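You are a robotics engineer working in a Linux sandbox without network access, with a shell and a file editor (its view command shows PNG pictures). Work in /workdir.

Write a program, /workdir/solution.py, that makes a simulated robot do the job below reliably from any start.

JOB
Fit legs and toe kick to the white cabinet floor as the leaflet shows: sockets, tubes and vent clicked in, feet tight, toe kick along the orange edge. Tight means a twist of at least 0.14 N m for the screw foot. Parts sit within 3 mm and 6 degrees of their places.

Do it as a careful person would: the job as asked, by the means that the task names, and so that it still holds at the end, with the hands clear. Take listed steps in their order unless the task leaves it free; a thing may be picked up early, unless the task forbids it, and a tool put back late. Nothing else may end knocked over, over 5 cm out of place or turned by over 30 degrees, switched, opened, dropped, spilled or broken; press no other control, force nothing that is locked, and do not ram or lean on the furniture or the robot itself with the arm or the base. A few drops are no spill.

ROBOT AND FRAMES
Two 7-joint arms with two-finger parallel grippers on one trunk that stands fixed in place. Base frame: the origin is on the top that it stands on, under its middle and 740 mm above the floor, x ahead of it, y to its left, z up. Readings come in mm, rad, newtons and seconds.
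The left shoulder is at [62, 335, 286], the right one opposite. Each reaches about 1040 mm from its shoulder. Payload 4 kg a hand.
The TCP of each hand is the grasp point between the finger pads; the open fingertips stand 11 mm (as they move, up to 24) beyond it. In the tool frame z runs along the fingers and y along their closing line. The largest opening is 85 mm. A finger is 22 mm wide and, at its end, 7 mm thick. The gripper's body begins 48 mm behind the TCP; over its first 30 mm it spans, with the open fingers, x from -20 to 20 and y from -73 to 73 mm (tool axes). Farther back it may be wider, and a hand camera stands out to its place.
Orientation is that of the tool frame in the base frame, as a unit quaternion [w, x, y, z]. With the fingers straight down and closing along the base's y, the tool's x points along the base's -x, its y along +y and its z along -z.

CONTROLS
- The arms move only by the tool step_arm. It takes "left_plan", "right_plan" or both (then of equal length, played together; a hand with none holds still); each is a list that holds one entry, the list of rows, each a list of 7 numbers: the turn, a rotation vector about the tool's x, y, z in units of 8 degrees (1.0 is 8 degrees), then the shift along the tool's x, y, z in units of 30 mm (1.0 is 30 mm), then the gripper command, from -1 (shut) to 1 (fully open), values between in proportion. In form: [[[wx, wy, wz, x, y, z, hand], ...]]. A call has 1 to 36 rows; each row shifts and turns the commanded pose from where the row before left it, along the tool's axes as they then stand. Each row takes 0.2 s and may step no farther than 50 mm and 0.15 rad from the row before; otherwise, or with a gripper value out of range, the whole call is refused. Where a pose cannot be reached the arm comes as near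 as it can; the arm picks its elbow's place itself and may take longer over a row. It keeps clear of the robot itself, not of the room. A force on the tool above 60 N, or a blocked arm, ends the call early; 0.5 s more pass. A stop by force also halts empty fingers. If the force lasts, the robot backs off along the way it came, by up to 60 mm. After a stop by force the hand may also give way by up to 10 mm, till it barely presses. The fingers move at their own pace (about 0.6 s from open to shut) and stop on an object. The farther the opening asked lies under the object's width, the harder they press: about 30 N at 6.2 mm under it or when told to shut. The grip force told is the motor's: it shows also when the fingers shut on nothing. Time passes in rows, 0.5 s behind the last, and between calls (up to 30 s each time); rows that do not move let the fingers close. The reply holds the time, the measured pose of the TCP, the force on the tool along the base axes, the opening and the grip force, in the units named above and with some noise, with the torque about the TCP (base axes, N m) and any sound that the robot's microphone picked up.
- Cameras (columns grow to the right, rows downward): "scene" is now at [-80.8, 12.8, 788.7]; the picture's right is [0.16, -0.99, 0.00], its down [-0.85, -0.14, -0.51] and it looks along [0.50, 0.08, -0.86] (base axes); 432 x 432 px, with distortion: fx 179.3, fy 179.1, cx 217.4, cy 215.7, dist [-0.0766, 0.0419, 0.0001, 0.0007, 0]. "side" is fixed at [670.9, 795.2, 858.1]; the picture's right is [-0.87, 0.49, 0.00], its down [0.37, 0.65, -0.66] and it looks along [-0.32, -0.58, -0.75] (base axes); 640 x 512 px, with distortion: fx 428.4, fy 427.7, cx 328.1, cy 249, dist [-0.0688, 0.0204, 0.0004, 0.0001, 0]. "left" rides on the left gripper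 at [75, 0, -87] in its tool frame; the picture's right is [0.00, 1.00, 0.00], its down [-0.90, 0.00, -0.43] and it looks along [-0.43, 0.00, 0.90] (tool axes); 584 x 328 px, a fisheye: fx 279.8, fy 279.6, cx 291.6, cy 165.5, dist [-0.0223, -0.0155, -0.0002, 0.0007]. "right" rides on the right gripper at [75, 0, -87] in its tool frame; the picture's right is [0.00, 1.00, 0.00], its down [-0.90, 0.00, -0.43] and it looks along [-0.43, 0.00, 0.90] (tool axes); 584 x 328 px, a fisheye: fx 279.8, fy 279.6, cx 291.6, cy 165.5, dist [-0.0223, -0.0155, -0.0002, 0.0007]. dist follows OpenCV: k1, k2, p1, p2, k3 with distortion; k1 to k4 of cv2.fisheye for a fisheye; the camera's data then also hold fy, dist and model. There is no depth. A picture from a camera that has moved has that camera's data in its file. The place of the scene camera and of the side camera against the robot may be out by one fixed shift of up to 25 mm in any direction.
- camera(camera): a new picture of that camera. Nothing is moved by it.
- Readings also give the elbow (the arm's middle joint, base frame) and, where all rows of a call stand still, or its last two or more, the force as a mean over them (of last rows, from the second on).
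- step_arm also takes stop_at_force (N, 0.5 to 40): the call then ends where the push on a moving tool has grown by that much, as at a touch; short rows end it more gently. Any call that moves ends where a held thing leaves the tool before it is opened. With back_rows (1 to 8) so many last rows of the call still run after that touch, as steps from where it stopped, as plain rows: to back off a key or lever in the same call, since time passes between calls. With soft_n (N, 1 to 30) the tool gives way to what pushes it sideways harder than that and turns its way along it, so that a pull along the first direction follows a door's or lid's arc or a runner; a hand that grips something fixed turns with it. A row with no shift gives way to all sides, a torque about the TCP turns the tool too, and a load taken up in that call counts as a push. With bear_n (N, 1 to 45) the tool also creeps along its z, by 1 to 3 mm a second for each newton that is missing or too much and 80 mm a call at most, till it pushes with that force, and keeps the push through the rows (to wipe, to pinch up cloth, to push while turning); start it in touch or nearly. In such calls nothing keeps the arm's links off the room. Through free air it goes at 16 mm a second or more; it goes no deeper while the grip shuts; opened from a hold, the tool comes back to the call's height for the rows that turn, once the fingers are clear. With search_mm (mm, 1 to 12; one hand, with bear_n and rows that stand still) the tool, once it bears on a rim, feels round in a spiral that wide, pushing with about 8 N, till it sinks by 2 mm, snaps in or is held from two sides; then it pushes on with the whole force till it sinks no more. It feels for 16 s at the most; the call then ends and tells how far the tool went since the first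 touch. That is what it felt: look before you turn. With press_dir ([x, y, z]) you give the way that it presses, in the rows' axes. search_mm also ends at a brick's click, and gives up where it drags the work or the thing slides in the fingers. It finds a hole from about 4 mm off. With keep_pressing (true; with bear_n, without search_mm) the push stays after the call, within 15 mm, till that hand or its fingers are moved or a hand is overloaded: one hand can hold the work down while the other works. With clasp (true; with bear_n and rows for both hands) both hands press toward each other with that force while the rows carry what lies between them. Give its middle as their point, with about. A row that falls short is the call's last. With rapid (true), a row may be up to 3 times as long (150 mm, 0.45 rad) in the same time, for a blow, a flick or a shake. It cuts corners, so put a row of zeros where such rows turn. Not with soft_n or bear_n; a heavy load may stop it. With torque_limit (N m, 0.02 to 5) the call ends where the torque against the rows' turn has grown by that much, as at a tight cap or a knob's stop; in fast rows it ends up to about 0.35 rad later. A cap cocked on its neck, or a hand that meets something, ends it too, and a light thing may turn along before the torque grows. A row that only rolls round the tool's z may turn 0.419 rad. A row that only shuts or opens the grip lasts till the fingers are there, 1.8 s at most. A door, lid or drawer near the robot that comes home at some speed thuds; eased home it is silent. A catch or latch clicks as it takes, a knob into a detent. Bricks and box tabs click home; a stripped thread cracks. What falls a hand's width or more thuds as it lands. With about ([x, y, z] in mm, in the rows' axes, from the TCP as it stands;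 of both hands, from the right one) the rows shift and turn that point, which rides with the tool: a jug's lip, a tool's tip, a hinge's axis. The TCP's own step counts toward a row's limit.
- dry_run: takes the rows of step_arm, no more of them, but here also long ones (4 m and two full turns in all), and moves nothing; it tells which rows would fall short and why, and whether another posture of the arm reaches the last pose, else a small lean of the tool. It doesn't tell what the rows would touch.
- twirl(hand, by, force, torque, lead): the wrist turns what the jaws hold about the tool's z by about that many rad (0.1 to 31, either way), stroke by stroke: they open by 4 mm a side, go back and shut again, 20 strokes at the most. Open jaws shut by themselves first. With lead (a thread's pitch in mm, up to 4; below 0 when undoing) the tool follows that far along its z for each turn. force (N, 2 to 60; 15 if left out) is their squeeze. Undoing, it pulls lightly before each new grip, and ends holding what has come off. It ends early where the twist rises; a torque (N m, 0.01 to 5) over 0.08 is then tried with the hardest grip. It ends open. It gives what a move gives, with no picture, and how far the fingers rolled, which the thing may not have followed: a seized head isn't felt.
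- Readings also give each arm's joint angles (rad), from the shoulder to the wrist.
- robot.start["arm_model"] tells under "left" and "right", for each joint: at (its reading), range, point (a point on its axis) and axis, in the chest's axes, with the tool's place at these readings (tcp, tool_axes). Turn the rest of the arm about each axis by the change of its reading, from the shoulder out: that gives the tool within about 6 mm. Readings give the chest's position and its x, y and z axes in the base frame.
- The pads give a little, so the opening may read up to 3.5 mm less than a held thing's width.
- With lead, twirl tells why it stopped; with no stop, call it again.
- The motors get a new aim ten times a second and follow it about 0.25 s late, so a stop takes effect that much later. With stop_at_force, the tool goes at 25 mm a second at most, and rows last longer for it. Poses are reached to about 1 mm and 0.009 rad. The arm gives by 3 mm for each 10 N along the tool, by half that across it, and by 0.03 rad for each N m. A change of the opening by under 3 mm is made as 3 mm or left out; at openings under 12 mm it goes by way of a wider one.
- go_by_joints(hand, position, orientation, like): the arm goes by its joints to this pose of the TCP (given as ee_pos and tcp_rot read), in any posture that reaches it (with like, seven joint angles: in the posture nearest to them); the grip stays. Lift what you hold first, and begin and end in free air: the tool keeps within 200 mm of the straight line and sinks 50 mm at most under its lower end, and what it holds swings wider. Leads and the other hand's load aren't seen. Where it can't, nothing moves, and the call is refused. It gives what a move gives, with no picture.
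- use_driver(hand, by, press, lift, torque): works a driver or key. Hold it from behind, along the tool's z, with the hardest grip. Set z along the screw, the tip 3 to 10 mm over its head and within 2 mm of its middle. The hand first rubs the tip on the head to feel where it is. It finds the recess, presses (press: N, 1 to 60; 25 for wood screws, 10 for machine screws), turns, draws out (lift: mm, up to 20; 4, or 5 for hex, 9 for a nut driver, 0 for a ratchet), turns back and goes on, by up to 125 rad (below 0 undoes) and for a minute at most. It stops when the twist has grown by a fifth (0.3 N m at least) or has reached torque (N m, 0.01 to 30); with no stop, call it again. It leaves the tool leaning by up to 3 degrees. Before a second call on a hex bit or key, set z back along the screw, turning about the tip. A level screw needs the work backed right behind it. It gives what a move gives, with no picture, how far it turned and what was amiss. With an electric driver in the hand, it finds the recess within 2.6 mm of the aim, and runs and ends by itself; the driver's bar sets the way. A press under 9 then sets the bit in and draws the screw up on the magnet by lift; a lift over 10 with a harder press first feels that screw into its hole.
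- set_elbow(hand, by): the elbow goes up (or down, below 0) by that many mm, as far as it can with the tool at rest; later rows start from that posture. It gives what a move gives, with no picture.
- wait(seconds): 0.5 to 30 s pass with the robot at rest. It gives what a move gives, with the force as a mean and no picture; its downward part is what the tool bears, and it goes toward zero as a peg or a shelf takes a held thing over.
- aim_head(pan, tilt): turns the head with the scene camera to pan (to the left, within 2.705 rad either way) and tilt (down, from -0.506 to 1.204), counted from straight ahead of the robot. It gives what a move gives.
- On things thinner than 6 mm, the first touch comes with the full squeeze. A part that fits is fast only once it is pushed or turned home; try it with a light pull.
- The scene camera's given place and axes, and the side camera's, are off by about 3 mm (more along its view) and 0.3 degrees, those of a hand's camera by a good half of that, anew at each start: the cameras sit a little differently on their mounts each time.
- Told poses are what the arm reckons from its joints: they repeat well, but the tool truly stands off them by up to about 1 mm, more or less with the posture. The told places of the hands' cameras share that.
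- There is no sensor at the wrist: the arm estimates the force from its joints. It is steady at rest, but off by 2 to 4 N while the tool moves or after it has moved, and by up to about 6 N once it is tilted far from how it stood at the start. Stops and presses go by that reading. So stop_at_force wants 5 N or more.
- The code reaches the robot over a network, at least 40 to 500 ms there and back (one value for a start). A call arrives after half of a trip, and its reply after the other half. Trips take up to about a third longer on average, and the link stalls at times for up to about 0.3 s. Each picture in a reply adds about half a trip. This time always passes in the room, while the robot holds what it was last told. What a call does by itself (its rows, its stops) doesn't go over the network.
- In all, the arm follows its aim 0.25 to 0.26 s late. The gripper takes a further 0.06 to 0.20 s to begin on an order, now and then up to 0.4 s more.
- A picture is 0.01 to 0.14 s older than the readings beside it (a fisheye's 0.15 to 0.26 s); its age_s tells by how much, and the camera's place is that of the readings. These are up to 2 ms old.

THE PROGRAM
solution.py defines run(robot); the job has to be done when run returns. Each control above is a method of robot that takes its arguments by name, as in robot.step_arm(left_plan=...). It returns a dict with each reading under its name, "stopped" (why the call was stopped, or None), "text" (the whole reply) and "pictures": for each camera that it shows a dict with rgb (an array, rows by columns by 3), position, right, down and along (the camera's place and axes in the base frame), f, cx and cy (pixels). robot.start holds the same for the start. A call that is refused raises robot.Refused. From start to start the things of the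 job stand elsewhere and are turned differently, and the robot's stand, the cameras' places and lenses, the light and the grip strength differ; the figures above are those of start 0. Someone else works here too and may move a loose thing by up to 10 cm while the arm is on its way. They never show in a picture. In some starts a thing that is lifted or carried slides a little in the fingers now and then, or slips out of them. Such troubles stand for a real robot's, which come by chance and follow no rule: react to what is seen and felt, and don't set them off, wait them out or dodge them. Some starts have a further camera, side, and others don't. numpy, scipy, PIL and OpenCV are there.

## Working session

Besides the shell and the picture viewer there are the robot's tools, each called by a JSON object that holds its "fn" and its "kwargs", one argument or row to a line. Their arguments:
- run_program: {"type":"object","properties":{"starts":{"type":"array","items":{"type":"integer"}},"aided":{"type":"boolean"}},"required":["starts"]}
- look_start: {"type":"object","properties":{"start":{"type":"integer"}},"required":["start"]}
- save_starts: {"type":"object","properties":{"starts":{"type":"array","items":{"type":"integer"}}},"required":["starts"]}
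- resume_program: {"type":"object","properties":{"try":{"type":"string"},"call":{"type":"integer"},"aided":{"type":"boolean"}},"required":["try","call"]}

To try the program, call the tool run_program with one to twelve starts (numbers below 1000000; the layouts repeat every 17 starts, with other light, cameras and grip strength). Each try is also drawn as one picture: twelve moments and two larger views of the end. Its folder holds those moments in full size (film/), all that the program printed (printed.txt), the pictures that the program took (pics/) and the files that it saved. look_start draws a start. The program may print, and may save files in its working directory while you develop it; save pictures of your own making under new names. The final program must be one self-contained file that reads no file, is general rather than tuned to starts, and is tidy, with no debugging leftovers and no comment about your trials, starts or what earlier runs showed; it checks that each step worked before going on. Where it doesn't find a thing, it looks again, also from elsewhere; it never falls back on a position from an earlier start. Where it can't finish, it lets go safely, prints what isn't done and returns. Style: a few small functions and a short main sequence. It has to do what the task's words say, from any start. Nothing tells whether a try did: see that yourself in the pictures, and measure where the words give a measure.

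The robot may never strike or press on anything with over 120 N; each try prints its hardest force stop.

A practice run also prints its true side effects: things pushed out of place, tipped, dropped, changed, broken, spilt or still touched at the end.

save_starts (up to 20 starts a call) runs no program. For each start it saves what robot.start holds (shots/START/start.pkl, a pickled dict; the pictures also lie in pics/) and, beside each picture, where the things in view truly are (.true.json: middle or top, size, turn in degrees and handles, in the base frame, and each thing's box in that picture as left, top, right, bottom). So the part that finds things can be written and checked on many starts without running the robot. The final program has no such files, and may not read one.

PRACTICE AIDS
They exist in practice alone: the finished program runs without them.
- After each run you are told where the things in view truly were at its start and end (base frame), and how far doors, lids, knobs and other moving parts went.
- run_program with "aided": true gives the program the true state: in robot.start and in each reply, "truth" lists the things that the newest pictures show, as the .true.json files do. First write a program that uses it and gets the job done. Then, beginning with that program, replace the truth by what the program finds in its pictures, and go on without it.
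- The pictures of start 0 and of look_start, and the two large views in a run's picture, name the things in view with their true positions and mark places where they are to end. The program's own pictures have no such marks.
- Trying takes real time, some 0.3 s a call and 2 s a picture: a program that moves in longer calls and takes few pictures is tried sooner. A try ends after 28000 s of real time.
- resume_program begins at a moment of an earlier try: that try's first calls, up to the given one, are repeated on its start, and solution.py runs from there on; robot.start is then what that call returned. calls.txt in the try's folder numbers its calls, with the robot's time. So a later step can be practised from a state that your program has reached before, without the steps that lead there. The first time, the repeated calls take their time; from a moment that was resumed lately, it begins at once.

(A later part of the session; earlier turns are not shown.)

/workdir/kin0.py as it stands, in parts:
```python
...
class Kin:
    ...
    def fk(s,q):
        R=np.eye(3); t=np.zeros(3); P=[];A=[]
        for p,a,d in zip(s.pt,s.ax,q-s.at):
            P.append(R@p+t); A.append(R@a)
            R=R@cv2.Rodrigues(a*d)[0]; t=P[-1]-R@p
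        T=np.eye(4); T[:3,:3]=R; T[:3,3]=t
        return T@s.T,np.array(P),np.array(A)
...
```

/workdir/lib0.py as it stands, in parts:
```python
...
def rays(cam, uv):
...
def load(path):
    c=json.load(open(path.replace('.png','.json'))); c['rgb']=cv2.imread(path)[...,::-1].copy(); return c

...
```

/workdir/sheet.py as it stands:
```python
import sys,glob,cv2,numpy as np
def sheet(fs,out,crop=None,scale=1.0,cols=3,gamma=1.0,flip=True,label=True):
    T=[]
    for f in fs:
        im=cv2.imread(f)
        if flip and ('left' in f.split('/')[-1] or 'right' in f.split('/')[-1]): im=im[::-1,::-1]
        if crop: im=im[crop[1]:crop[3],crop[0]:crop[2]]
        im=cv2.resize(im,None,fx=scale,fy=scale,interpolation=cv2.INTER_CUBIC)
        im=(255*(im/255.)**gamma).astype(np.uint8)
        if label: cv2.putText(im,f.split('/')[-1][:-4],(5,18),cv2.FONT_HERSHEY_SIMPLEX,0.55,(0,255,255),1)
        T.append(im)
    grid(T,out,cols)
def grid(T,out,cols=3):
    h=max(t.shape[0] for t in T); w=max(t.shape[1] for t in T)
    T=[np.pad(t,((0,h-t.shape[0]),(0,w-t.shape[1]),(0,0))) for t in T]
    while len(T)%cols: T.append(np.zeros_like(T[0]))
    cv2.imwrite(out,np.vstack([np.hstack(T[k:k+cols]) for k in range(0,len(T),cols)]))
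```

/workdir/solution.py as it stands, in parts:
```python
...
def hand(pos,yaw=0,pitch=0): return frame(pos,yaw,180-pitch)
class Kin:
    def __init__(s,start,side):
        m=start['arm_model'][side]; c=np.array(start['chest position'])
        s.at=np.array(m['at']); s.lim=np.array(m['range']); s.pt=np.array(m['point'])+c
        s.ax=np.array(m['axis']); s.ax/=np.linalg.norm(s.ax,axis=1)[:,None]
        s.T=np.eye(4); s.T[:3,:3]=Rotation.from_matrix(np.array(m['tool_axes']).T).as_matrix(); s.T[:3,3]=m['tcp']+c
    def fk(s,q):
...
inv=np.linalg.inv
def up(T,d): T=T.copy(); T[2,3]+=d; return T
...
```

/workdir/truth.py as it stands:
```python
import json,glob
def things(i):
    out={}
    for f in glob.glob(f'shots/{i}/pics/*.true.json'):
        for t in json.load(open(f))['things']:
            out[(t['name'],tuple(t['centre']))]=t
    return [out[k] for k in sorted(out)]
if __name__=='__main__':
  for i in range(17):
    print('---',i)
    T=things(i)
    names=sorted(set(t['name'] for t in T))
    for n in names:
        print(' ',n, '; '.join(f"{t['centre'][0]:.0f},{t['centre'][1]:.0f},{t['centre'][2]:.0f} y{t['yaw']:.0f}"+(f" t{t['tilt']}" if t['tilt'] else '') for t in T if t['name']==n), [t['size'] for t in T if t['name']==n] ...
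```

View /workdir/start0/pics/000_scene.png

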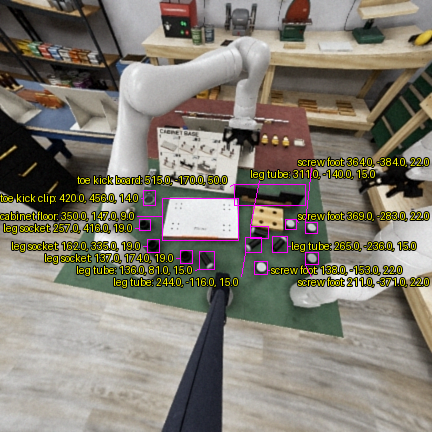

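View /workdir/start0/pics/000_side.png

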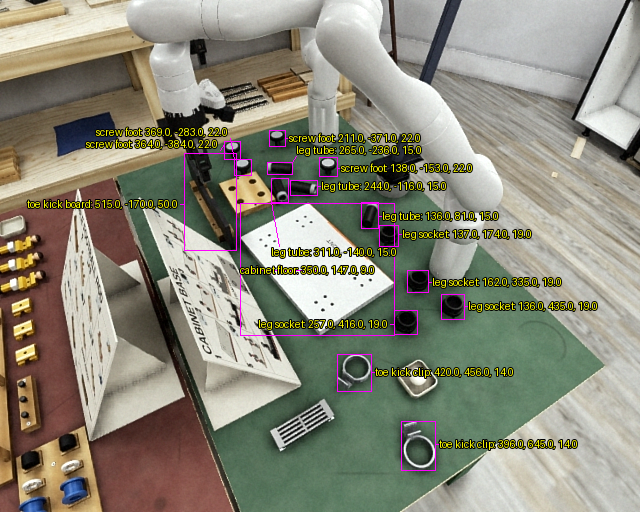

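```bash
cd /workdir && python3 - <<'E'
from truth import things
import json
ab={'cabinet floor':'P','leg socket':'S','leg tube':'T','screw foot':'F','toe kick clip':'C','toe kick board':'K'}
for i in range(17):
    T=things(i)
    print(i,' '.join(f"{ab.get(t['name'],t['name'][:4])}({t['centre'][0]:.0f},{t['centre'][1]:.0f})" for t in T))
print(json.dumps(things(0)[0]))
print(json.dumps(things(0)[-1]))
E
ls runs; cat start0/pics/000_left.json
```

```text
0 P(350,147) S(136,435) S(137,174) S(162,335) S(257,416) T(136,81) T(244,-116) T(265,-236) T(311,-140) F(138,-153) F(211,-371) F(364,-384) F(369,-283) K(515,-170) C(396,645) C(420,456)
1 P(274,170) S(50,485) S(104,221) S(162,483) S(257,464) T(62,-96) T(100,-205) T(159,-85) T(222,-342) F(102,6) F(263,-77) F(330,-252) F(520,-83) K(465,-120) C(345,504) C(481,585)
2 P(338,-10) S(86,140) S(194,324) S(317,276) S(321,359) T(161,-259) T(217,-424) T(317,-506) T(577,-142) F(22,-234) F(76,-110) F(139,15) F(361,-384) K(515,-270) C(425,284) C(565,394)
3 P(341,-185) S(111,69) S(233,62) S(316,50) S(425,288) T(91,-475) T(159,-691) T(255,-577) T(317,-516) F(288,-415) F(328,-680) F(431,-616) F(606,-441) K(515,-470) C(364,198) C(441,105)
4 P(274,170) S(109,439) S(148,609) S(254,449) S(330,559) T(91,108) T(174,-54) T(349,-358) T(424,-250) F(262,-156) F(383,-163) F(521,-28) F(598,-75) K(465,-120) C(342,417) C(466,532)
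5 P(324,20) S(44,214) S(155,407) S(157,171) S(295,311) T(213,-255) T(303,-482) T(380,-393) T(593,-394) F(99,58) F(244,-395) F(567,-135) F(606,-222) K(515,-270) C(398,257) C(408,417)
6 P(324,20) S(174,442) S(246,355) S(277,270) S(323,364) T(58,-408) T(127,-228) T(135,-80) T(427,-492) F(304,-323) F(376,-406) F(569,-224) F(672,-209) K(476,-267) C(441,491) C(457,307)
7 air (485,290) P(340,110) S(145,215) S(266,396) S(524,586) T(131,60) T(234,-349) T(299,-162) T(327,-336) F(133,-23) F(139,-119) F(223,-215) F(421,-313) K(515,-170) C(404,354) C(445,478)
8 P(322,-75) S(159,-104) S(290,174) S(332,305) S(390,178) T(78,-439) T(148,-316) T(169,-489) T(261,-385) F(274,-512) F(367,-347) F(386,-557) F(571,-250) K(515,-370) C(85,134) C(531,296)
9 P(333,155) S(126,431) S(143,324) S(236,435) S(323,461) T(74,-95) T(185,-260) T(219,-390) T(302,-236) F(160,-24) F(298,-137) F(419,-326) F(592,-172) K(515,-170) C(423,410) C(507,539)
10 P(315,148) S(97,212) S(152,394) S(225,467) S(281,386) T(159,-222) T(269,-146) T(319,-302) T(593,-182) F(179,-124) F(280,-420) F(402,-288) F(566,-97) K(478,-193) C(412,442) C(590,514)
11 P(324,120) S(126,490) S(136,206) S(227,382) S(336,406) T(128,-48) T(157,-359) T(296,-254) T(438,-308) F(80,-186) F(346,-355) F(591,-162) F(685,-108) K(515,-170) C(427,355) C(546,509)
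12 P(237,15) S(215,266) S(253,384) S(368,454) S(464,369) T(390,-396) T(449,-148) T(604,-127) T(663,-240) F(193,-238) F(278,-324) F(432,-485) F(433,-247) K(515,-270) C(347,312) C(442,293)
13 P(274,170) S(118,437) S(145,550) S(224,519) S(295,399) T(-3,-128) T(120,23) T(208,-72) T(435,142) F(80,208) F(250,-292) F(383,-163) F(416,-305) K(465,-120) C(414,416) C(470,553)
14 P(324,120) S(58,165) S(157,122) S(165,350) S(283,373) T(101,-164) T(160,-248) T(170,-64) T(342,-390) F(288,-202) F(356,-279) F(433,-147) F(574,-166) K(515,-170) C(377,532) C(428,368)
15 P(253,-40) S(32,209) S(271,218) S(375,231) S(538,395) T(220,-462) T(238,-275) T(334,-526) T(576,-320) F(200,-348) F(307,-419) F(394,-421) F(512,-364) K(465,-320) C(168,267) C(383,348)
16 P(293,-211) S(148,57) S(199,206) S(293,135) S(479,-198) T(123,-611) T(166,-464) T(258,-525) T(275,-621) F(328,-447) F(349,-654) F(439,-609) F(576,-353) K(515,-470) C(435,114) C(531,275)
{"name": "cabinet floor", "centre": [350.0, 147.0, 9.0], "size": [360.0, 226.0, 18.0], "yaw": -82.0, "tilt": 0, "foot_top_z": [0.0, 18.0], "box": [236, -116, 543, 89]}
{"name": "toe kick clip", "centre": [420.0, 456.0, 14.0], "size": [57.0, 78.0, 28.0], "yaw": 112.0, "tilt": 0, "foot_top_z": [0.0, 28.0], "box": [518, 24, 554, 82]}
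002_start0
003_start0
004_start0
005_start7
006_start0
007_start0
008_start0
009_start0
010_start0
010_start10
010_start3
010_start4
{"position": [468.8, 4.8, 380.8], "right": [0.0001, 1.0, -0.0003], "down": [0.9034, -0.0, 0.4288], "along": [0.4288, -0.0003, -0.9034], "f": 279.8, "cx": 291.6, "cy": 165.5, "fy": 279.6, "dist": [-0.0223, -0.0155, -0.0002, 0.0007], "model": "fisheye", "age_s": 0.172}
```

```bash
cd /workdir && python3 - <<'E'
import pickle,numpy as np
from kin0 import *
np.set_printoptions(precision=2,suppress=True,linewidth=150)
for i in (0,5):
  s=pickle.load(open(f'shots/{i}/start.pkl','rb'))
  print(s['chest position'],s['chest axes'],s['left_ee_pos'],s['right_ee_pos'])
  for h in ('left','right'):
    k=Kin(s,h); T,P,A=k.fk(np.zeros(7))
    if i==0: print(np.hstack([P,A])); print(T)
print([k for k in s if k!='pictures']); print({k:v for k,v in s['pictures']['left'].items() if k!='rgb'})
for i in range(17):
  s=pickle.load(open(f'shots/{i}/start.pkl','rb')); print(i,s['left_ee_pos'],s['right_ee_pos'],s['head pan, tilt'],list(s['pictures']))
E
cat runs/010_start3/calls.txt | head -8; ls runs/010_start3 runs/009_start0/pics | head -30
```

```text
[-0.1, -0.1, 285.8] [[1.0, 0.0, 0.0], [0.0, 1.0, 0.0], [0.0, 0.0, 1.0]] [542.7, 4.7, 293.0] [385.8, -494.4, 303.1]
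[[  59.9   329.9   157.5     0.      0.     -1.  ]
 [  59.87  335.22  285.8    -0.      1.      0.  ]
 [  59.82  341.67  496.23    0.      0.      1.  ]
 [  59.92  335.28  706.66   -0.      1.     -0.  ]
 [  59.93  328.92  915.07    0.      0.      1.  ]
 [  59.97  328.74 1020.98   -0.      1.     -0.  ]
 [  59.96  328.59 1188.48    0.      0.      1.  ]]
[[  -1.     -0.      0.     59.96]
 [   0.     -1.      0.    328.62]
 [   0.      0.      1.   1330.48]
 [   0.      0.      0.      1.  ]]
[[  59.9  -330.1   157.5     0.      0.      1.  ]
 [  59.93 -335.5   285.8     0.      1.      0.  ]
 [  59.89 -341.83  496.21    0.     -0.     -1.  ]
 [  59.91 -335.46  706.58    0.      1.     -0.  ]
 [  59.89 -329.02  914.98   -0.     -0.     -1.  ]
 [  59.89 -328.88 1020.88   -0.      1.     -0.  ]
 [  59.84 -328.71 1188.38    0.     -0.     -1.  ]]
[[  -1.      0.     -0.     59.85]
 [  -0.     -1.      0.   -328.72]
 [  -0.      0.      1.   1330.38]
 [   0.      0.      0.      1.  ]]
[0.0, -0.1, 285.8] [[1.0, 0.0004, 0.0], [-0.0004, 1.0, 0.0], [0.0, 0.0, 1.0]] [543.4, 5.5, 297.4] [518.7, -430.8, 273.9]
['stopped', 'text', 'time_s', 'left_ee_pos', 'left_tcp_rot', 'left_ft_force', 'left_torque', 'left_width', 'left_grasp_force', 'left_joint angles', 'left_elbow', 'right_ee_pos', 'right_tcp_rot', 'right_ft_force', 'right_torque', 'right_width', 'right_grasp_force', 'right_joint angles', 'right_elbow', 'chest position', 'chest axes', 'head pan, tilt', 'arm_model']
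{'position': array([467.9,   6.2, 384.7]), 'right': array([-0.,  1.,  0.]), 'down': array([0.9 , 0.  , 0.43]), 'along': array([ 0.43,  0.  , -0.9 ]), 'f': 279.8, 'cx': 291.6, 'cy': 165.5, 'fy': 279.6, 'dist': array([-0.02, -0.02, -0.  ,  0.  ]), 'model': 'fisheye', 'age_s': 0.162}
0 [542.7, 4.7, 293.0] [385.8, -494.4, 303.1] [0.161, 1.035] ['scene', 'right', 'left', 'side']
1 [439.9, 134.4, 316.8] [456.8, -294.0, 292.8] [0.253, 1.101] ['scene', 'right', 'left', 'side']
2 [376.2, -7.7, 275.4] [408.4, -475.7, 274.8] [-0.12, 1.126] ['scene', 'right', 'left', 'side']
3 [540.2, -58.5, 332.8] [468.2, -589.0, 287.7] [-0.36, 1.018] ['scene', 'right', 'left', 'side']
4 [423.2, 178.9, 292.7] [468.5, -275.0, 314.0] [0.267, 0.953] ['scene', 'right', 'left', 'side']
5 [543.4, 5.5, 297.4] [518.7, -430.8, 273.9] [-0.024, 1.115] ['scene', 'right', 'left', 'side']
6 [458.6, 32.8, 260.6] [487.8, -612.4, 266.1] [0.005, 1.08] ['scene', 'right', 'left', 'side']
7 [540.0, 60.5, 282.8] [476.7, -390.9, 333.5] [0.152, 1.107] ['scene', 'right', 'left', 'side']
8 [369.2, -71.6, 348.9] [370.5, -506.0, 329.8] [-0.241, 1.112] ['scene', 'right', 'left', 'side']
9 [452.1, 83.3, 293.0] [499.0, -335.2, 292.5] [0.052, 1.124] ['scene', 'right', 'left', 'side']
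10 [542.0, 35.8, 286.5] [422.3, -342.8, 324.5] [-0.005, 1.159] ['scene', 'right', 'left', 'side']
11 [448.1, 102.5, 298.3] [420.0, -344.4, 325.6] [0.161, 1.103] ['scene', 'right', 'left', 'side']
12 [375.8, -4.0, 276.2] [405.9, -509.9, 342.6] [0.003, 1.054] ['scene', 'right', 'left', 'side']
13 [445.8, 113.2, 267.9] [431.0, -329.9, 244.1] [0.264, 1.133] ['scene', 'right', 'left', 'side']
14 [536.7, 85.6, 287.5] [358.4, -288.1, 338.3] [0.11, 1.121] ['scene', 'right', 'left', 'side']
15 [540.1, -57.9, 332.6] [435.1, -613.7, 246.1] [-0.11, 1.11] ['scene', 'right', 'left', 'side']
16 [452.6, -82.1, 336.0] [452.1, -600.9, 306.2] [-0.347, 1.033] ['scene', 'right', 'left', 'side']
1 2.9 s step_arm
2 4.9 s step_arm
3 6.6 s step_arm
4 8.3 s step_arm
5 9.4 s step_arm
6 11.6 s step_arm
7 13.0 s step_arm
8 14.6 s step_arm
runs/009_start0/pics:
038_right.json
038_right.png
042_left.json
042_left.png
047_left.json
047_left.png
058_left.json
058_left.png
062_right.json
062_right.png
067_right.json
067_right.png
069_left.json
069_left.png
075_right.json
075_right.png
076_left.json
076_left.png
080_left.json
080_left.png
091_left.json
091_left.png

runs/010_start3:
calls.txt
film
film.png
pics
printed.txt
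```

```bash
mkdir -p /workdir/src && cd /workdir/src && cat > a_geom.py <<'E'
"""Fit sockets, clips, tubes, feet, toe kick and vent to the cabinet floor.

Lengths are in mm, poses are 4x4 matrices in the base frame, and angles given to frame() are in degrees.
"""
from collections import namedtuple
from dataclasses import dataclass, field
from functools import cached_property, lru_cache
from itertools import product

import cv2
import numpy as np
from numpy.linalg import inv, norm
from scipy.spatial.transform import Rotation

HANDS = ("left", "right")


class Trouble(Exception):
    """A step did not work out."""


# ---------------------------------------------------------------- frames

def frame(x=0.0, y=0.0, z=0.0, yaw=0.0, pitch=0.0, roll=0.0):
    pose = np.eye(4)
    pose[:3, :3] = Rotation.from_euler("ZYX", [yaw, pitch, roll], degrees=True).as_matrix()
    pose[:3, 3] = x, y, z
    return pose


def apply(pose, points):
    """Carry points (n, 3) by one pose or by a stack of poses."""
    return points @ pose[..., :3, :3].swapaxes(-1, -2) + pose[..., None, :3, 3]


def shifted(pose, x=0.0, y=0.0, z=0.0):
    moved = pose.copy()
    moved[..., :3, 3] += x, y, z
    return moved


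def turn_of(pose):
    return Rotation.from_matrix(pose[..., :3, :3]).as_rotvec()


def unit(vectors):
    return vectors / np.maximum(norm(vectors, axis=-1, keepdims=True), 1e-9)


def lattice(*axes):
    return np.stack(np.meshgrid(*axes, indexing="ij"), -1)


# ---------------------------------------------------------------- solids

DARK, LIGHT, METAL, ROBOT = 1, 2, 3, 4


class Box(namedtuple("Box", "low high shade")):
    def edges(self, spacing, eye=None):
        """Points along the edges, and the edges' directions."""
        points, ways = [], []
        for axis in range(3):
            ticks = [[a, b] for a, b in zip(self.low, self.high)]
            count = int(np.ceil((self.high[axis] - self.low[axis]) / spacing))
            ticks[axis] = np.linspace(*ticks[axis], 2 * count + 1)[1::2]
            points.append(lattice(*ticks).reshape(-1, 3))
            ways.append(np.tile(np.eye(3)[axis], (4 * count, 1)))
        return np.vstack(points), np.vstack(ways)

    def skin(self, spacing):
        ticks = [np.linspace(a, b, int(np.ceil((b - a) / spacing)) + 1) for a, b in zip(self.low, self.high)]
        points = lattice(*ticks).reshape(-1, 3)
        return points[((points == self.low) | (points == self.high)).any(1)]

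    def entry(self, eye, rays):
        """How far each ray goes before it meets the box."""
        a, b = (self.low - eye) / rays, (self.high - eye) / rays
        near, far = np.minimum(a, b).max(-1), np.maximum(a, b).min(-1)
        return np.where((near < far) & (far > 0), near, np.inf)


class Round(namedtuple("Round", "radius bore low high shade x y", defaults=(0.0, 0.0))):
    """A cylinder along z; hollow if the radius of its bore is above zero."""

    def edges(self, spacing, eye=None):
        """Points along the rims and the two outlines seen from the eye, and their directions."""
        points, ways = [], []
        for radius, z in product({self.radius, self.bore} - {0}, (self.low, self.high)):
            angles = np.linspace(0, 2 * np.pi, max(12, int(2 * np.pi * radius / spacing)), endpoint=False)
            points.append(np.c_[radius * np.cos(angles), radius * np.sin(angles), 0 * angles + z])
            ways.append(np.c_[-np.sin(angles), np.cos(angles), 0 * angles])
        if eye is not None:
            x, y = eye[0] - self.x, eye[1] - self.y
            half = np.arccos(min(1.0, self.radius / (np.hypot(x, y) + 1e-9)))
            heights = np.arange(self.low + spacing / 2, self.high, spacing)
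            for angle in np.arctan2(y, x) + np.array([-half, half]):
                points.append(lattice([self.radius * np.cos(angle)], [self.radius * np.sin(angle)], heights)[0, 0])
                ways.append(np.tile([0.0, 0.0, 1.0], (len(heights), 1)))
        return np.vstack(points) + [self.x, self.y, 0], np.vstack(ways)

    def skin(self, spacing):
        angles = np.linspace(0, 2 * np.pi, 4 * int(np.ceil(1.6 * self.radius / spacing)), endpoint=False)
        heights = np.linspace(self.low, self.high, int(np.ceil((self.high - self.low) / spacing)) + 1)
        angles, heights = lattice(angles, heights).reshape(-1, 2).T
        return np.c_[self.x + self.radius * np.cos(angles), self.y + self.radius * np.sin(angles), heights]

    def entry(self, eye, rays):
        """How far each ray goes before it meets the cylinder."""
        offset, flat = eye[:2] - (self.x, self.y), rays[..., :2]
        square = (flat ** 2).sum(-1)
        middle = -(flat @ offset) / square
        miss = offset @ offset - middle ** 2 * square
        outer, inner = (np.sqrt(np.maximum(r * r - miss, 0) / square) for r in (self.radius, self.bore))
        a, b = (self.low - eye[2]) / rays[..., 2], (self.high - eye[2]) / rays[..., 2]
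        near, far = np.maximum(np.minimum(a, b), middle - outer), np.minimum(np.maximum(a, b), middle + outer)
        near = np.where(abs(near - middle) < inner, middle + inner, near)
        return np.where((near < far) & (far > 0), near, np.inf)


def box(xs, ys, zs, shade):
    return Box(*np.sort(np.array([xs, ys, zs], float)).T, shade)


# ---------------------------------------------------------------- the gripper

def tip_reach(width):
    """How far the fingertips stand beyond the TCP at this opening."""
    return 24 - 13 * (min(width, 85) / 85) ** 2.7


def finger_solids(width):
    tip, half = tip_reach(width), width / 2
    solids = []
    for side in (-1, 1):
        solids += [box((-11, 11), (side * half, side * (half + 7.5)), (tip - 38, tip), ROBOT),
                   box((-13, 13), (side * (half + 5), side * (half + 15)), (tip - 50, tip - 18), ROBOT),
                   box((-19, 19), (side * half, side * (half + 31)), (-50, tip - 42), ROBOT)]
    return solids


BODY = [box((-20, 20), (-73, 73), (-100, -48), ROBOT), box((-58, 66), (-40, 40), (-125, -79), ROBOT),
        box((64, 101), (-28, 28), (-118, -80), ROBOT), box((-46, 82), (-46, 46), (-185, -125), ROBOT)]


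def grown(solid, margin):
    return Box(solid.low - margin, solid.high + margin, solid.shade)


@lru_cache(None)
def gripper_points(width, margin=0.0):
    """Points on the gripper in the tool frame; the body always has some room round it."""
    fingers = [grown(solid, margin).skin(6 if i % 3 == 0 else 14) for i, solid in enumerate(finger_solids(width))]
    return np.vstack(fingers + [grown(solid, 5 + margin).skin(24) for solid in BODY])

E
cat > c_arm.py <<'E'

# ---------------------------------------------------------------- the arms

class Arm:
    """Kinematics of one arm. Its joints turn about z, y, z, y, z, y, z when it stands straight up."""

    def __init__(self, start, hand):
        model = start["arm_model"][hand]
        chest, tool = frame(*start["chest position"]), frame(*model["tcp"])
        chest[:3, :3] = np.transpose(start["chest axes"])
        tool[:3, :3] = Rotation.from_matrix(np.transpose(model["tool_axes"])).as_matrix()
        self.hand, self.limits, self.at = hand, np.array(model["range"]), np.array(model["at"])
        self.tool, self.points = chest @ tool, apply(chest, np.array(model["point"]))
        self.axes = unit(np.array(model["axis"]) @ chest[:3, :3].T)
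        self.tool, self.points, self.axes = self.forward(np.zeros(7))
        self.at = np.zeros(7)
        self.shoulder = self.points[1]

    def forward(self, angles):
        """Tool pose, joint places and joint axes for one posture or a stack of them."""
        vectors = (angles - self.at)[..., None] * self.axes
        turns = Rotation.from_rotvec(vectors.reshape(-1, 3)).as_matrix().reshape(*angles.shape, 3, 3)
        pose = np.zeros(angles.shape[:-1] + (4, 4)) + np.eye(4)
        points, axes = [], []
        for i in range(7):
            points.append(pose[..., :3, :3] @ self.points[i] + pose[..., :3, 3])
            axes.append(pose[..., :3, :3] @ self.axes[i])
            pose[..., :3, :3] = pose[..., :3, :3] @ turns[..., i, :, :]
            pose[..., :3, 3] = points[-1] - pose[..., :3, :3] @ self.points[i]
        return pose @ self.tool, np.stack(points, -2), np.stack(axes, -2)

    def follow(self, goals, angles, rounds=6):
        """Postures near the given ones that reach the goals, and which of them are good."""
        for _ in range(rounds):
            poses, points, axes = self.forward(angles)
            error = np.c_[(goals - poses)[:, :3, 3] / 300, turn_of(goals @ inv(poses))]
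            jacobian = np.concatenate([np.cross(axes, poses[:, None, :3, 3] - points) / 300, axes], -1)
            square = jacobian.swapaxes(1, 2) @ jacobian + 2e-4 * np.eye(6)
            angles = angles + np.clip(jacobian @ np.linalg.solve(square, error[..., None]), -0.4, 0.4)[..., 0]
        within = (angles > self.limits[:, 0] + 0.06) & (angles < self.limits[:, 1] - 0.06)
        return angles, within.all(1) & (abs(error).max(1) < 0.004) & (angles[:, 3] > 0.3)

    def reach(self, goals, swivel=0.0):
        """Elbow-up postures for the goals with the third joint at about swivel, and which are good."""
        upper, fore = norm(self.points[3] - self.shoulder), norm(self.points[5] - self.points[3])
        wrist = goals[:, :3, 3] - norm(self.tool[:3, 3] - self.points[5]) * goals[:, :3, 2] - self.shoulder
        bend = np.arccos(np.clip(((wrist ** 2).sum(1) - upper ** 2 - fore ** 2) / (2 * upper * fore), -1, 1))
        ahead, aside = fore * np.sin(bend) * np.cos(swivel), fore * np.sin(bend) * np.sin(swivel)
        out = np.sqrt(np.maximum(wrist[:, 0] ** 2 + wrist[:, 1] ** 2 - aside ** 2, 1))
        pan = np.arctan2(wrist[:, 1], wrist[:, 0]) - np.arctan2(aside, out)
        lean = np.arctan2(out, wrist[:, 2]) - np.arctan2(ahead, upper + fore * np.cos(bend))
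        signs = np.sign(self.axes[:, 1:].sum(1))
        angles = np.c_[pan, lean, swivel + 0 * pan, bend, np.zeros((len(goals), 3))]
        straight = self.forward(angles * signs)[0][:, :3, :3] @ self.tool[:3, :3].T
        rest = straight.swapaxes(1, 2) @ goals[:, :3, :3] @ self.tool[:3, :3].T
        flip = np.where(rest[:, 0, 2] < -0.3 * abs(rest[:, 1, 2]), -1, 1)
        angles[:, 4] = np.arctan2(flip * rest[:, 1, 2], flip * rest[:, 0, 2])
        angles[:, 5] = flip * np.arccos(np.clip(rest[:, 2, 2], -1, 1))
        angles[:, 6] = np.arctan2(flip * rest[:, 2, 1], -flip * rest[:, 2, 0])
        return self.follow(goals, (angles * signs + np.pi) % (2 * np.pi) - np.pi, 4)

    def spine(self, angles):
        """Points along the middle of the links, from above the shoulder to the gripper's body."""
        poses, joints, _ = self.forward(angles)
        knots = [joints[..., 1, :], joints[..., 3, :], joints[..., 5, :], poses[..., :3, 3]]
        shares = ((0.45, 0.6, 0.8, 1.0), (0.2, 0.4, 0.6, 0.8, 1.0), (0.2, 0.4, 0.6, 0.8))
        return np.stack([a + share * (b - a) for a, b, some in zip(knots, knots[1:], shares) for share in some], -2)


class Relief:
    """Heights of everything on the table, on a grid."""

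    CELL, CORNER, SHAPE = 2.0, np.array([-240.0, -900.0]), (560, 900)

    def __init__(self, heights, things):
        self.heights = heights.copy()
        for thing in things:
            for solid in thing.kind.solids:
                points = apply(thing.pose, solid.skin(8))
                cells = np.round((points[:, :2] - self.CORNER) / self.CELL).astype(np.int32)[:, ::-1]
                layer = cv2.fillConvexPoly(np.zeros_like(heights), cv2.convexHull(cells), points[:, 2].max())
                self.heights = np.maximum(self.heights, layer)
        self.heights = cv2.dilate(self.heights, np.ones((3, 3)))

    @classmethod
    def cells(cls):
        return cls.CORNER + cls.CELL * lattice(*map(np.arange, cls.SHAPE))

    def height(self, points):
        cells = np.clip(np.round((points[..., :2] - self.CORNER) / self.CELL), 0, np.array(self.SHAPE) - 1).astype(int)
        return self.heights[cells[..., 0], cells[..., 1]]

    def clearance(self, poses, points):
        """For each pose, the least height of the points above what lies under them."""
        chunks = (apply(poses[i:i + 500], points) for i in range(0, len(poses), 500))
        return np.concatenate([np.zeros(0)] + [(c[..., 2] - self.height(c)).min(-1) for c in chunks])


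class Robot:
    """The robot's controls, with the newest readings kept at hand."""

    def __init__(self, controls):
        self.controls, self.reading = controls, controls.start
        self.arms = {hand: Arm(controls.start, hand) for hand in HANDS}
        self.opening = {hand: 85.0 for hand in HANDS}
        self.clicks = 0

    def call(self, control, **arguments):
        """Run a control and return why it was stopped, or None."""
        reply = getattr(self.controls, control)(**arguments)
        self.reading = {**self.reading, **reply}
        self.clicks += any(word in str(reply.get("heard")) for word in ("snap", "click"))
        return reply["stopped"]

    def pose(self, hand):
        pose = frame(*self.reading[hand + "_ee_pos"])
        pose[:3, :3] = Rotation.from_quat(np.roll(self.reading[hand + "_tcp_rot"], -1)).as_matrix()
        return pose

    def angles(self, hand):
        return np.array(self.reading[hand + "_joint angles"])

    def width(self, hand):
        return self.reading[hand + "_width"]

    def force(self, hand):
        return np.array(self.reading[hand + "_ft_force"])

    def rows(self, hand, steps, **options):
        plan = [[*map(float, step), self.opening[hand] / 42.5 - 1] for step in steps]
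        return self.call("step_arm", **{hand + "_plan": [plan]}, **options)

    def move(self, hand, goal, stride=25.0, **options):
        """Take the tool straight to the goal, by at most stride a row."""
        change = inv(self.pose(hand)) @ goal
        turn, shift = turn_of(change), change[:3, 3]
        count = int(np.clip(np.ceil(max(norm(shift) / stride, norm(turn) / 0.12)), 1, 36))
        shifts = Rotation.from_rotvec(np.outer(np.arange(count) / count, -turn)).apply(shift / count)
        return self.rows(hand, [(*np.degrees(turn / count) / 8, *step / 30) for step in shifts], **options)

    def nudge(self, hand, x=0.0, y=0.0, z=0.0, stride=25.0, **options):
        return self.move(hand, shifted(self.pose(hand), x, y, z), stride, **options)

    def grip(self, hand, opening):
        self.opening[hand] = float(np.clip(opening, 0, 85))
        self.rows(hand, np.zeros((2, 6)))

    def swing(self, hand, angles):
        """Go to a posture by the joints, in pieces that keep the tool near a straight line."""
        postures = np.linspace(self.angles(hand), angles, 21)
        poses = self.arms[hand].forward(postures)[0]
        places = poses[:, :3, 3]
        bow = norm(places - np.linspace(places[0], places[-1], 21), axis=1).max()
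        if bow > 150 or places[:, 2].min() < min(places[0, 2], places[-1, 2]) - 30:
            return self.swing(hand, postures[10]) or self.swing(hand, angles)
        quaternion = np.roll(Rotation.from_matrix(poses[-1, :3, :3]).as_quat(), 1)
        try:
            return self.call("go_by_joints", hand=hand, position=places[-1].tolist(),
                             orientation=quaternion.tolist(), like=angles.tolist())
        except self.controls.Refused as refusal:
            return str(refusal)


def other(hand):
    return HANDS[hand == "left"]


def links_clear(arm, postures, relief, neighbour):
    """Which postures keep the links off the table's load and off the other arm, given by its spine."""
    spine = arm.spine(postures)
    hull = spine[:, :-2, None] + 56 * np.array([[1, 0, 0], [-1, 0, 0], [0, 1, 0], [0, -1, 0], [0, 0, -1]])
    apart = norm(spine[:, :, None] - neighbour, axis=-1).min((1, 2))
    return ((hull[..., 2] - relief.height(hull)).min((1, 2)) > 0) & (apart > 150)


def plan_path(arm, start, goal, relief, cloud, neighbour):
    """Postures from start to goal between which the gripper and its load, the cloud, pass freely."""
    ends = arm.forward(np.array([start, goal]))[0]
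    least = np.minimum(relief.clearance(ends, cloud) - 1, 20)

    def free(a, b):
        postures = np.linspace(a, b, int(abs(b - a).max() / 0.02) + 2)
        needed = np.full(len(postures), 20.0)
        for end, slack in zip((start, goal), least):
            needed = np.minimum(needed, slack + 100 * abs(postures - end).max(1))
        return ((relief.clearance(arm.forward(postures)[0], cloud) >= needed).all()
                and links_clear(arm, postures[1:], relief, neighbour).all())

    if free(start, goal):
        return [goal]
    rises = (50, 110, 200, 320)
    exits = []
    for end, pose in zip((start, goal), ends):
        postures, good = arm.follow(np.array([shifted(pose, z=z) for z in rises]), np.tile(end, (len(rises), 1)), 10)
        exits.append([end] + [posture for posture in postures[good] if free(end, posture)])
    routes = [[a, b] for a, b in product(*exits)]
    random = np.random.default_rng(0)
    for spread in np.linspace(0.1, 0.8, 250):
        a, b = (some[random.integers(len(some))] for some in exits)
        via = a + random.uniform(0.2, 0.8) * (b - a) + spread * random.normal(size=7) * [1, 0.6, 0.5, 0.6, 0.5, 0.6, 1]
        routes.append([a, np.clip(via, arm.limits[:, 0] + 0.1, arm.limits[:, 1] - 0.1), b])
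    routes.sort(key=lambda route: norm(np.diff([start, *route, goal], axis=0), axis=1).sum() + 0.4 * len(route))
    for route in routes:
        if all(free(a, b) for a, b in zip(route, route[1:])):
            return [posture for posture in route if posture is not start and posture is not goal] + [goal]
    return None

E
cat > /workdir/src/x_survey.py <<'E'

def run(robot):
    import pickle,time
    bot=Robot(robot)
    cells=Relief.cells(); H=np.zeros(Relief.SHAPE,np.float32)
    H[cells[...,0]>470]=300
    H[(abs(cells[...,1])<30)&(cells[...,0]<20)]=1000
    for a in bot.arms.values(): H[norm(cells-a.points[0,:2],axis=-1)<52]=345
    rel=Relief(H,[])
    for h in HANDS:
        bot.opening[h]=0
        bot.nudge(h,z=max(0,360-bot.pose(h)[2,3]),stride=45)
    CAM=frame(75,0,-87,pitch=-25.4)
    def goto(h,goals):
        arm=bot.arms[h]; nb=bot.arms[other(h)].spine(bot.angles(other(h)))
        q,ok=arm.reach(goals); ok&=links_clear(arm,q,rel,nb)&(rel.clearance(goals,gripper_points(0,8))>10)
        cost=np.where(ok,abs(q-bot.angles(h)).max(1)+0.5*abs(q[:,6]),np.inf)
        i=cost.argmin()
        if not ok[i]: print('no',h,goals[0,:3,3]); return
        t=time.time(); path=plan_path(arm,bot.angles(h),q[i],rel,gripper_points(0,8),nb)
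        if path is None: print('nopath'); return
        for p in path: s=bot.swing(h,p)
        print(h,len(path),'%.1f'%(time.time()-t),bot.reading['time_s'],s,np.round(abs(bot.angles(h)-q[i]).max(),3),np.round(q[i],1))
    def view(h,x,y):
        goto(h,np.array([frame(x,y,450,yaw,180)@inv(CAM) for yaw in (0,180)])); bot.call('camera',camera=h)
    park=lambda h,s: goto(h,np.array([frame(200,s*600,330,yaw,180) for yaw in range(0,360,30)]))
    park('right',-1)
    for x,y in ((480,130),(160,150),(200,520),(480,480)): view('left',x,y)
    park('left',1)
    for x,y in ((200,-520),(480,-480),(520,-170),(160,-150)): view('right',x,y)
    park('right',-1)
    bot.call('camera',camera='scene')
E
cd /workdir && cat src/a_geom.py src/c_arm.py src/x_survey.py > solution.py && python3 - <<'E'
import pickle,numpy as np,time
from solution import *
np.set_printoptions(precision=2,suppress=True,linewidth=150)
s=pickle.load(open('shots/0/start.pkl','rb'))
print(len(gripper_points(40)))
for h in HANDS:
    a=Arm(s,h)
    r=np.random.default_rng(0)
    G=np.array([frame(r.uniform(100,500),r.uniform(-500,500),r.uniform(30,200),r.uniform(0,360),180+r.uniform(-60,60)) for _ in range(3000)])
    tot=np.zeros(3000,bool)
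    for sw in (0,.7,-.7,1.4,-1.4):
        t=time.time(); q,ok=a.reach(G,sw); tot|=ok
        print(h,sw,ok.mean(),tot.mean(),'%.2f'%(time.time()-t),abs(a.forward(q[ok])[0]-G[ok]).max())
E
```

```text
740
left 0 0.6086666666666667 0.6086666666666667 0.06 2.0003795725642703e-05
left 0.7 0.6203333333333333 0.6603333333333333 0.05 0.0001051709934927203
left -0.7 0.6256666666666667 0.6706666666666666 0.05 0.0001439928997513107
left 1.4 0.5493333333333333 0.6706666666666666 0.05 0.02743479622341738
left -1.4 0.567 0.673 0.05 0.0028665495888162695
right 0 0.6123333333333333 0.6123333333333333 0.06 0.0024110879839156496
right 0.7 0.6246666666666667 0.6633333333333333 0.05 6.77283841667986e-05
right -0.7 0.61 0.6666666666666666 0.05 6.198862308792741e-05
right 1.4 0.5706666666666667 0.673 0.05 0.003724051874343104
right -1.4 0.5426666666666666 0.6746666666666666 0.04 0.0012271392254206148
```

{"fn": "run_program", "kwargs": {
  "starts": [0,6,12]
}}

```text
start 0: the program ran to its end; ended at 80 s after 25 calls; force stops 0; side effects: none; picture: runs/011_start0/film.png
truly, at the start (base frame, mm): cabinet floor middle [350.0, 147.0, 9.0], turned -82.0 degrees; toe kick clip middle [420.0, 456.0, 14.0], turned 112.0 degrees; toe kick clip middle [396.0, 645.0, 14.0], turned -13.0 degrees; toe kick board middle [515.0, -170.0, 50.0], turned -90.0 degrees; leg socket middle [137.0, 174.0, 19.0], turned -8.0 degrees; leg tube middle [265.0, -236.0, 15.0], turned -38.0 degrees; screw foot middle [138.0, -153.0, 22.0], turned 24.0 degrees; leg socket middle [136.0, 435.0, 19.0], turned 111.0 degrees; leg tube middle [136.0, 81.0, 15.0], turned -136.0 degrees; screw foot middle [211.0, -371.0, 22.0], turned -49.0 degrees; leg socket middle [162.0, 335.0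, 19.0], turned 75.0 degrees; leg tube middle [244.0, -116.0, 15.0], turned 134.0 degrees; screw foot middle [369.0, -283.0, 22.0], turned -63.0 degrees; leg socket middle [257.0, 416.0, 19.0], turned 129.0 degrees; leg tube middle [311.0, -140.0, 15.0], turned 79.0 degrees; screw foot middle [364.0, -384.0, 22.0], turned -57.0 degrees
truly, at the end (base frame, mm): cabinet floor middle [350.0, 147.0, 9.0], turned -82.0 degrees; toe kick clip middle [420.0, 456.0, 14.0], turned 112.0 degrees; toe kick clip middle [396.0, 645.0, 14.0], turned -13.0 degrees; toe kick board middle [515.0, -170.0, 50.0], turned -90.0 degrees; leg socket middle [137.0, 174.0, 19.0], turned -8.0 degrees; leg tube middle [265.0, -236.0, 15.0], turned -38.0 degrees; screw foot middle [138.0, -153.0, 22.0], turned 24.0 degrees; leg socket middle [136.0, 435.0, 19.0], turned 111.0 degrees; leg tube middle [136.0, 81.0, 15.0], turned -136.0 degrees; screw foot middle [211.0, -371.0, 22.0], turned -49.0 degrees; leg socket middle [162.0, 335.0, 19.0], turned 75.0 degrees; leg tube middle [244.0, -116.0, 15.0], turned 134.0 degrees; screw foot middle [369.0, -283.0, 22.0], turned -63.0 degrees; leg socket middle [257.0, 416.0, 19.0], turned 129.0 degrees; leg tube middle [311.0, -140.0, 15.0], turned 79.0 degrees; screw foot middle [364.0, -384.0, 22.0], turned -57.0 degrees
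right 1 2.8 7.0 None 0.355 [-1.1 -0.   0.   1.8  0.   1.4 -1.5]
left 2 10.8 18.9 None 0.009 [ 0.7  0.1  0.   1.8  0.3  1.  -0.8]
left 1 3.8 23.9 None 0.103 [ 1.9 -0.3 -0.   2.1  0.4  1.5 -2. ]
left 1 6.6 31.4 None 0.038 [-0.6  0.1  0.   1.7  0.2  1.7 -2.6]
left 2 10.3 43.8 None 0.049 [-0.5 -0.   0.   1.9 -0.3  0.9  0.7]
left 1 2.3 47.3 None 0.257 [-1.1 -0.   0.   1.8  0.   1.4  0. ]
right 1 2.8 51.4 None 0.054 [-0.6  0.1  0.   1.7  0.2  1.7 -2.6]
right 2 9.6 63.7 None 0.033 [-0.5 -0.   0.   1.9 -0.3  0.9  0.7]
no right [ 550.43279036 -170.          339.23969452]
right 2 5.4 73.0 None 0.029 [ 0.6  0.   0.   1.8 -0.2  1.7  2.6]
right 1 4.0 78.9 None 0.283 [-1.1 -0.   0.   1.8  0.   1.4  1.1]

start 6: the program ran to its end; ended at 72 s after 26 calls; force stops 0; side effects: none; picture: runs/011_start6/film.png
truly, at the start (base frame, mm): cabinet floor middle [324.0, 20.0, 9.0], turned -90.0 degrees; toe kick clip middle [457.0, 307.0, 14.0], turned -90.0 degrees; toe kick clip middle [441.0, 491.0, 14.0], turned 177.0 degrees; toe kick board middle [476.0, -267.0, 44.0], turned -89.0 degrees; leg socket middle [246.0, 355.0, 19.0], turned -169.0 degrees; leg tube middle [135.0, -80.0, 15.0], turned -179.0 degrees; screw foot middle [304.0, -323.0, 22.0], turned 50.0 degrees; leg socket middle [174.0, 442.0, 19.0], turned -110.0 degrees; leg tube middle [427.0, -492.0, 15.0], turned 160.0 degrees; screw foot middle [569.0, -224.0, 22.0], turned -63.0 degrees; leg socket middle [277.0, 270.0, 19.0], turned 94.0 degrees; leg tube middle [127.0, -228.0, 15.0], turned -168.0 degrees; screw foot middle [672.0, -209.0, 22.0], turned -70.0 degrees; leg socket middle [323.0, 364.0, 19.0], turned -86.0 degrees; leg tube middle [58.0, -408.0, 15.0], turned 6.0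 degrees; screw foot middle [376.0, -406.0, 22.0], turned -15.0 degrees
truly, at the end (base frame, mm): cabinet floor middle [324.0, 20.0, 9.0], turned -90.0 degrees; toe kick clip middle [457.0, 307.0, 14.0], turned -90.0 degrees; toe kick clip middle [441.0, 491.0, 14.0], turned 177.0 degrees; toe kick board middle [476.0, -267.0, 44.0], turned -89.0 degrees; leg socket middle [246.0, 355.0, 19.0], turned -169.0 degrees; leg tube middle [135.0, -80.0, 15.0], turned -179.0 degrees; screw foot middle [304.0, -323.0, 22.0], turned 50.0 degrees; leg socket middle [174.0, 442.0, 19.0], turned -110.0 degrees; leg tube middle [427.0, -492.0, 15.0], turned 160.0 degrees; screw foot middle [569.0, -224.0, 22.0], turned -63.0 degrees; leg socket middle [277.0, 270.0, 19.0], turned 94.0 degrees; leg tube middle [127.0, -228.0, 15.0], turned -168.0 degrees; screw foot middle [672.0, -209.0, 22.0], turned -70.0 degrees; leg socket middle [323.0, 364.0, 19.0], turned -86.0 degrees; leg tube middle [58.0, -408.0, 15.0], turned 6.0 degrees; screw foot middle [376.0, -406.0, 22.0], turned -15.0 degrees
right 1 2.5 5.7 None 0.136 [-1.1 -0.   0.   1.8  0.   1.4 -1.5]
left 2 10.5 17.0 None 0.045 [ 0.7  0.1  0.   1.8  0.3  1.  -0.8]
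left 1 3.9 21.2 None 0.099 [ 1.9 -0.3 -0.   2.1  0.4  1.5 -2. ]
left 1 6.8 28.0 None 0.07 [-0.6  0.1  0.   1.7  0.2  1.7 -2.6]
left 2 9.8 39.4 None 0.02 [-0.5 -0.   0.   1.9 -0.3  0.9  0.7]
left 2 2.8 43.1 None 0.283 [-1.1 -0.   0.   1.8  0.   1.4  0.1]
right 1 3.4 47.0 None 0.022 [-0.6  0.1  0.   1.7  0.2  1.7 -2.6]
right 2 9.5 58.4 None 0.058 [-0.5 -0.   0.   1.9 -0.3  0.9  0.7]
no right [ 550.43279036 -170.          339.23969452]
right 2 5.3 66.3 None 0.24 [ 0.6  0.   0.   1.8 -0.2  1.7  2.6]
right 1 4.4 71.4 None 0.094 [-1.1 -0.   0.   1.8  0.   1.4  1.1]

start 12: the program ran to its end; ended at 73 s after 25 calls; force stops 0; side effects: none; picture: runs/011_start12/film.png
truly, at the start (base frame, mm): cabinet floor middle [237.0, 15.0, 9.0], turned -96.0 degrees; toe kick clip middle [442.0, 293.0, 14.0], turned -88.0 degrees; toe kick clip middle [347.0, 312.0, 14.0], turned -7.0 degrees; toe kick board middle [515.0, -270.0, 50.0], turned -90.0 degrees; leg socket middle [253.0, 384.0, 19.0], turned -165.0 degrees; leg tube middle [663.0, -240.0, 15.0], turned -137.0 degrees; screw foot middle [193.0, -238.0, 22.0], turned -173.0 degrees; leg socket middle [215.0, 266.0, 19.0], turned 153.0 degrees; leg tube middle [604.0, -127.0, 15.0], turned -65.0 degrees; screw foot middle [432.0, -485.0, 22.0], turned -178.0 degrees; leg socket middle [368.0, 454.0, 19.0], turned 101.0 degrees; leg tube middle [449.0, -148.0, 15.0], turned 140.0 degrees; screw foot middle [433.0, -247.0, 22.0], turned -90.0 degrees; leg socket middle [464.0, 369.0, 19.0], turned -7.0 degrees; leg tube middle [390.0, -396.0, 15.0], turned -103.0 degrees; screw foot middle [278.0, -324.0, 22.0], turned 82.0 degrees
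truly, at the end (base frame, mm): cabinet floor middle [237.0, 15.0, 9.0], turned -96.0 degrees; toe kick clip middle [442.0, 293.0, 14.0], turned -88.0 degrees; toe kick clip middle [347.0, 312.0, 14.0], turned -7.0 degrees; toe kick board middle [515.0, -270.0, 50.0], turned -90.0 degrees; leg socket middle [253.0, 384.0, 19.0], turned -165.0 degrees; leg tube middle [663.0, -240.0, 15.0], turned -137.0 degrees; screw foot middle [193.0, -238.0, 22.0], turned -173.0 degrees; leg socket middle [215.0, 266.0, 19.0], turned 153.0 degrees; leg tube middle [604.0, -127.0, 15.0], turned -65.0 degrees; screw foot middle [432.0, -485.0, 22.0], turned -178.0 degrees; leg socket middle [368.0, 454.0, 19.0], turned 101.0 degrees; leg tube middle [449.0, -148.0, 15.0], turned 140.0 degrees; screw foot middle [433.0, -247.0, 22.0], turned -90.0 degrees; leg socket middle [464.0, 369.0, 19.0], turned -7.0 degrees; leg tube middle [390.0, -396.0, 15.0], turned -103.0 degrees; screw foot middle [278.0, -324.0, 22.0], turned 82.0 degrees
right 1 2.5 6.3 None 0.32 [-1.1 -0.   0.   1.8  0.   1.4 -1.5]
left 2 10.4 17.1 None 0.008 [ 0.7  0.1  0.   1.8  0.3  1.  -0.8]
left 1 3.9 21.5 None 0.101 [ 1.9 -0.3 -0.   2.1  0.4  1.5 -2. ]
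left 1 7.8 28.5 None 0.112 [-0.6  0.1  0.   1.7  0.2  1.7 -2.6]
left 2 8.9 40.2 None 0.018 [-0.5 -0.   0.   1.9 -0.3  0.9  0.7]
left 1 2.3 43.1 None 0.317 [-1.1 -0.   0.   1.8 -0.   1.4  0. ]
right 1 2.7 47.0 None 0.021 [-0.6  0.1  0.   1.7  0.2  1.7 -2.6]
right 2 9.5 58.7 None 0.062 [-0.5 -0.   0.   1.9 -0.3  0.9  0.7]
no right [ 550.43279036 -170.          339.23969452]
right 2 5.8 67.1 None 0.23 [ 0.6  0.   0.   1.8 -0.2  1.7  2.6]
right 1 5.2 72.5 None 0.197 [-1.1 -0.   0.   1.8  0.   1.4  1.1]
```

```bash
cd /workdir && python3 -c "
from sheet import *
fs=sorted(glob.glob('runs/011_start6/pics/*t.png')); print(fs)
sheet(fs,'v/a.png',cols=3,flip=False)"
```

```text
['runs/011_start6/pics/000_left.png', 'runs/011_start6/pics/000_right.png', 'runs/011_start6/pics/008_left.png', 'runs/011_start6/pics/011_left.png', 'runs/011_start6/pics/014_left.png', 'runs/011_start6/pics/018_left.png', 'runs/011_start6/pics/023_right.png', 'runs/011_start6/pics/027_right.png', 'runs/011_start6/pics/028_right.png', 'runs/011_start6/pics/032_right.png']
```

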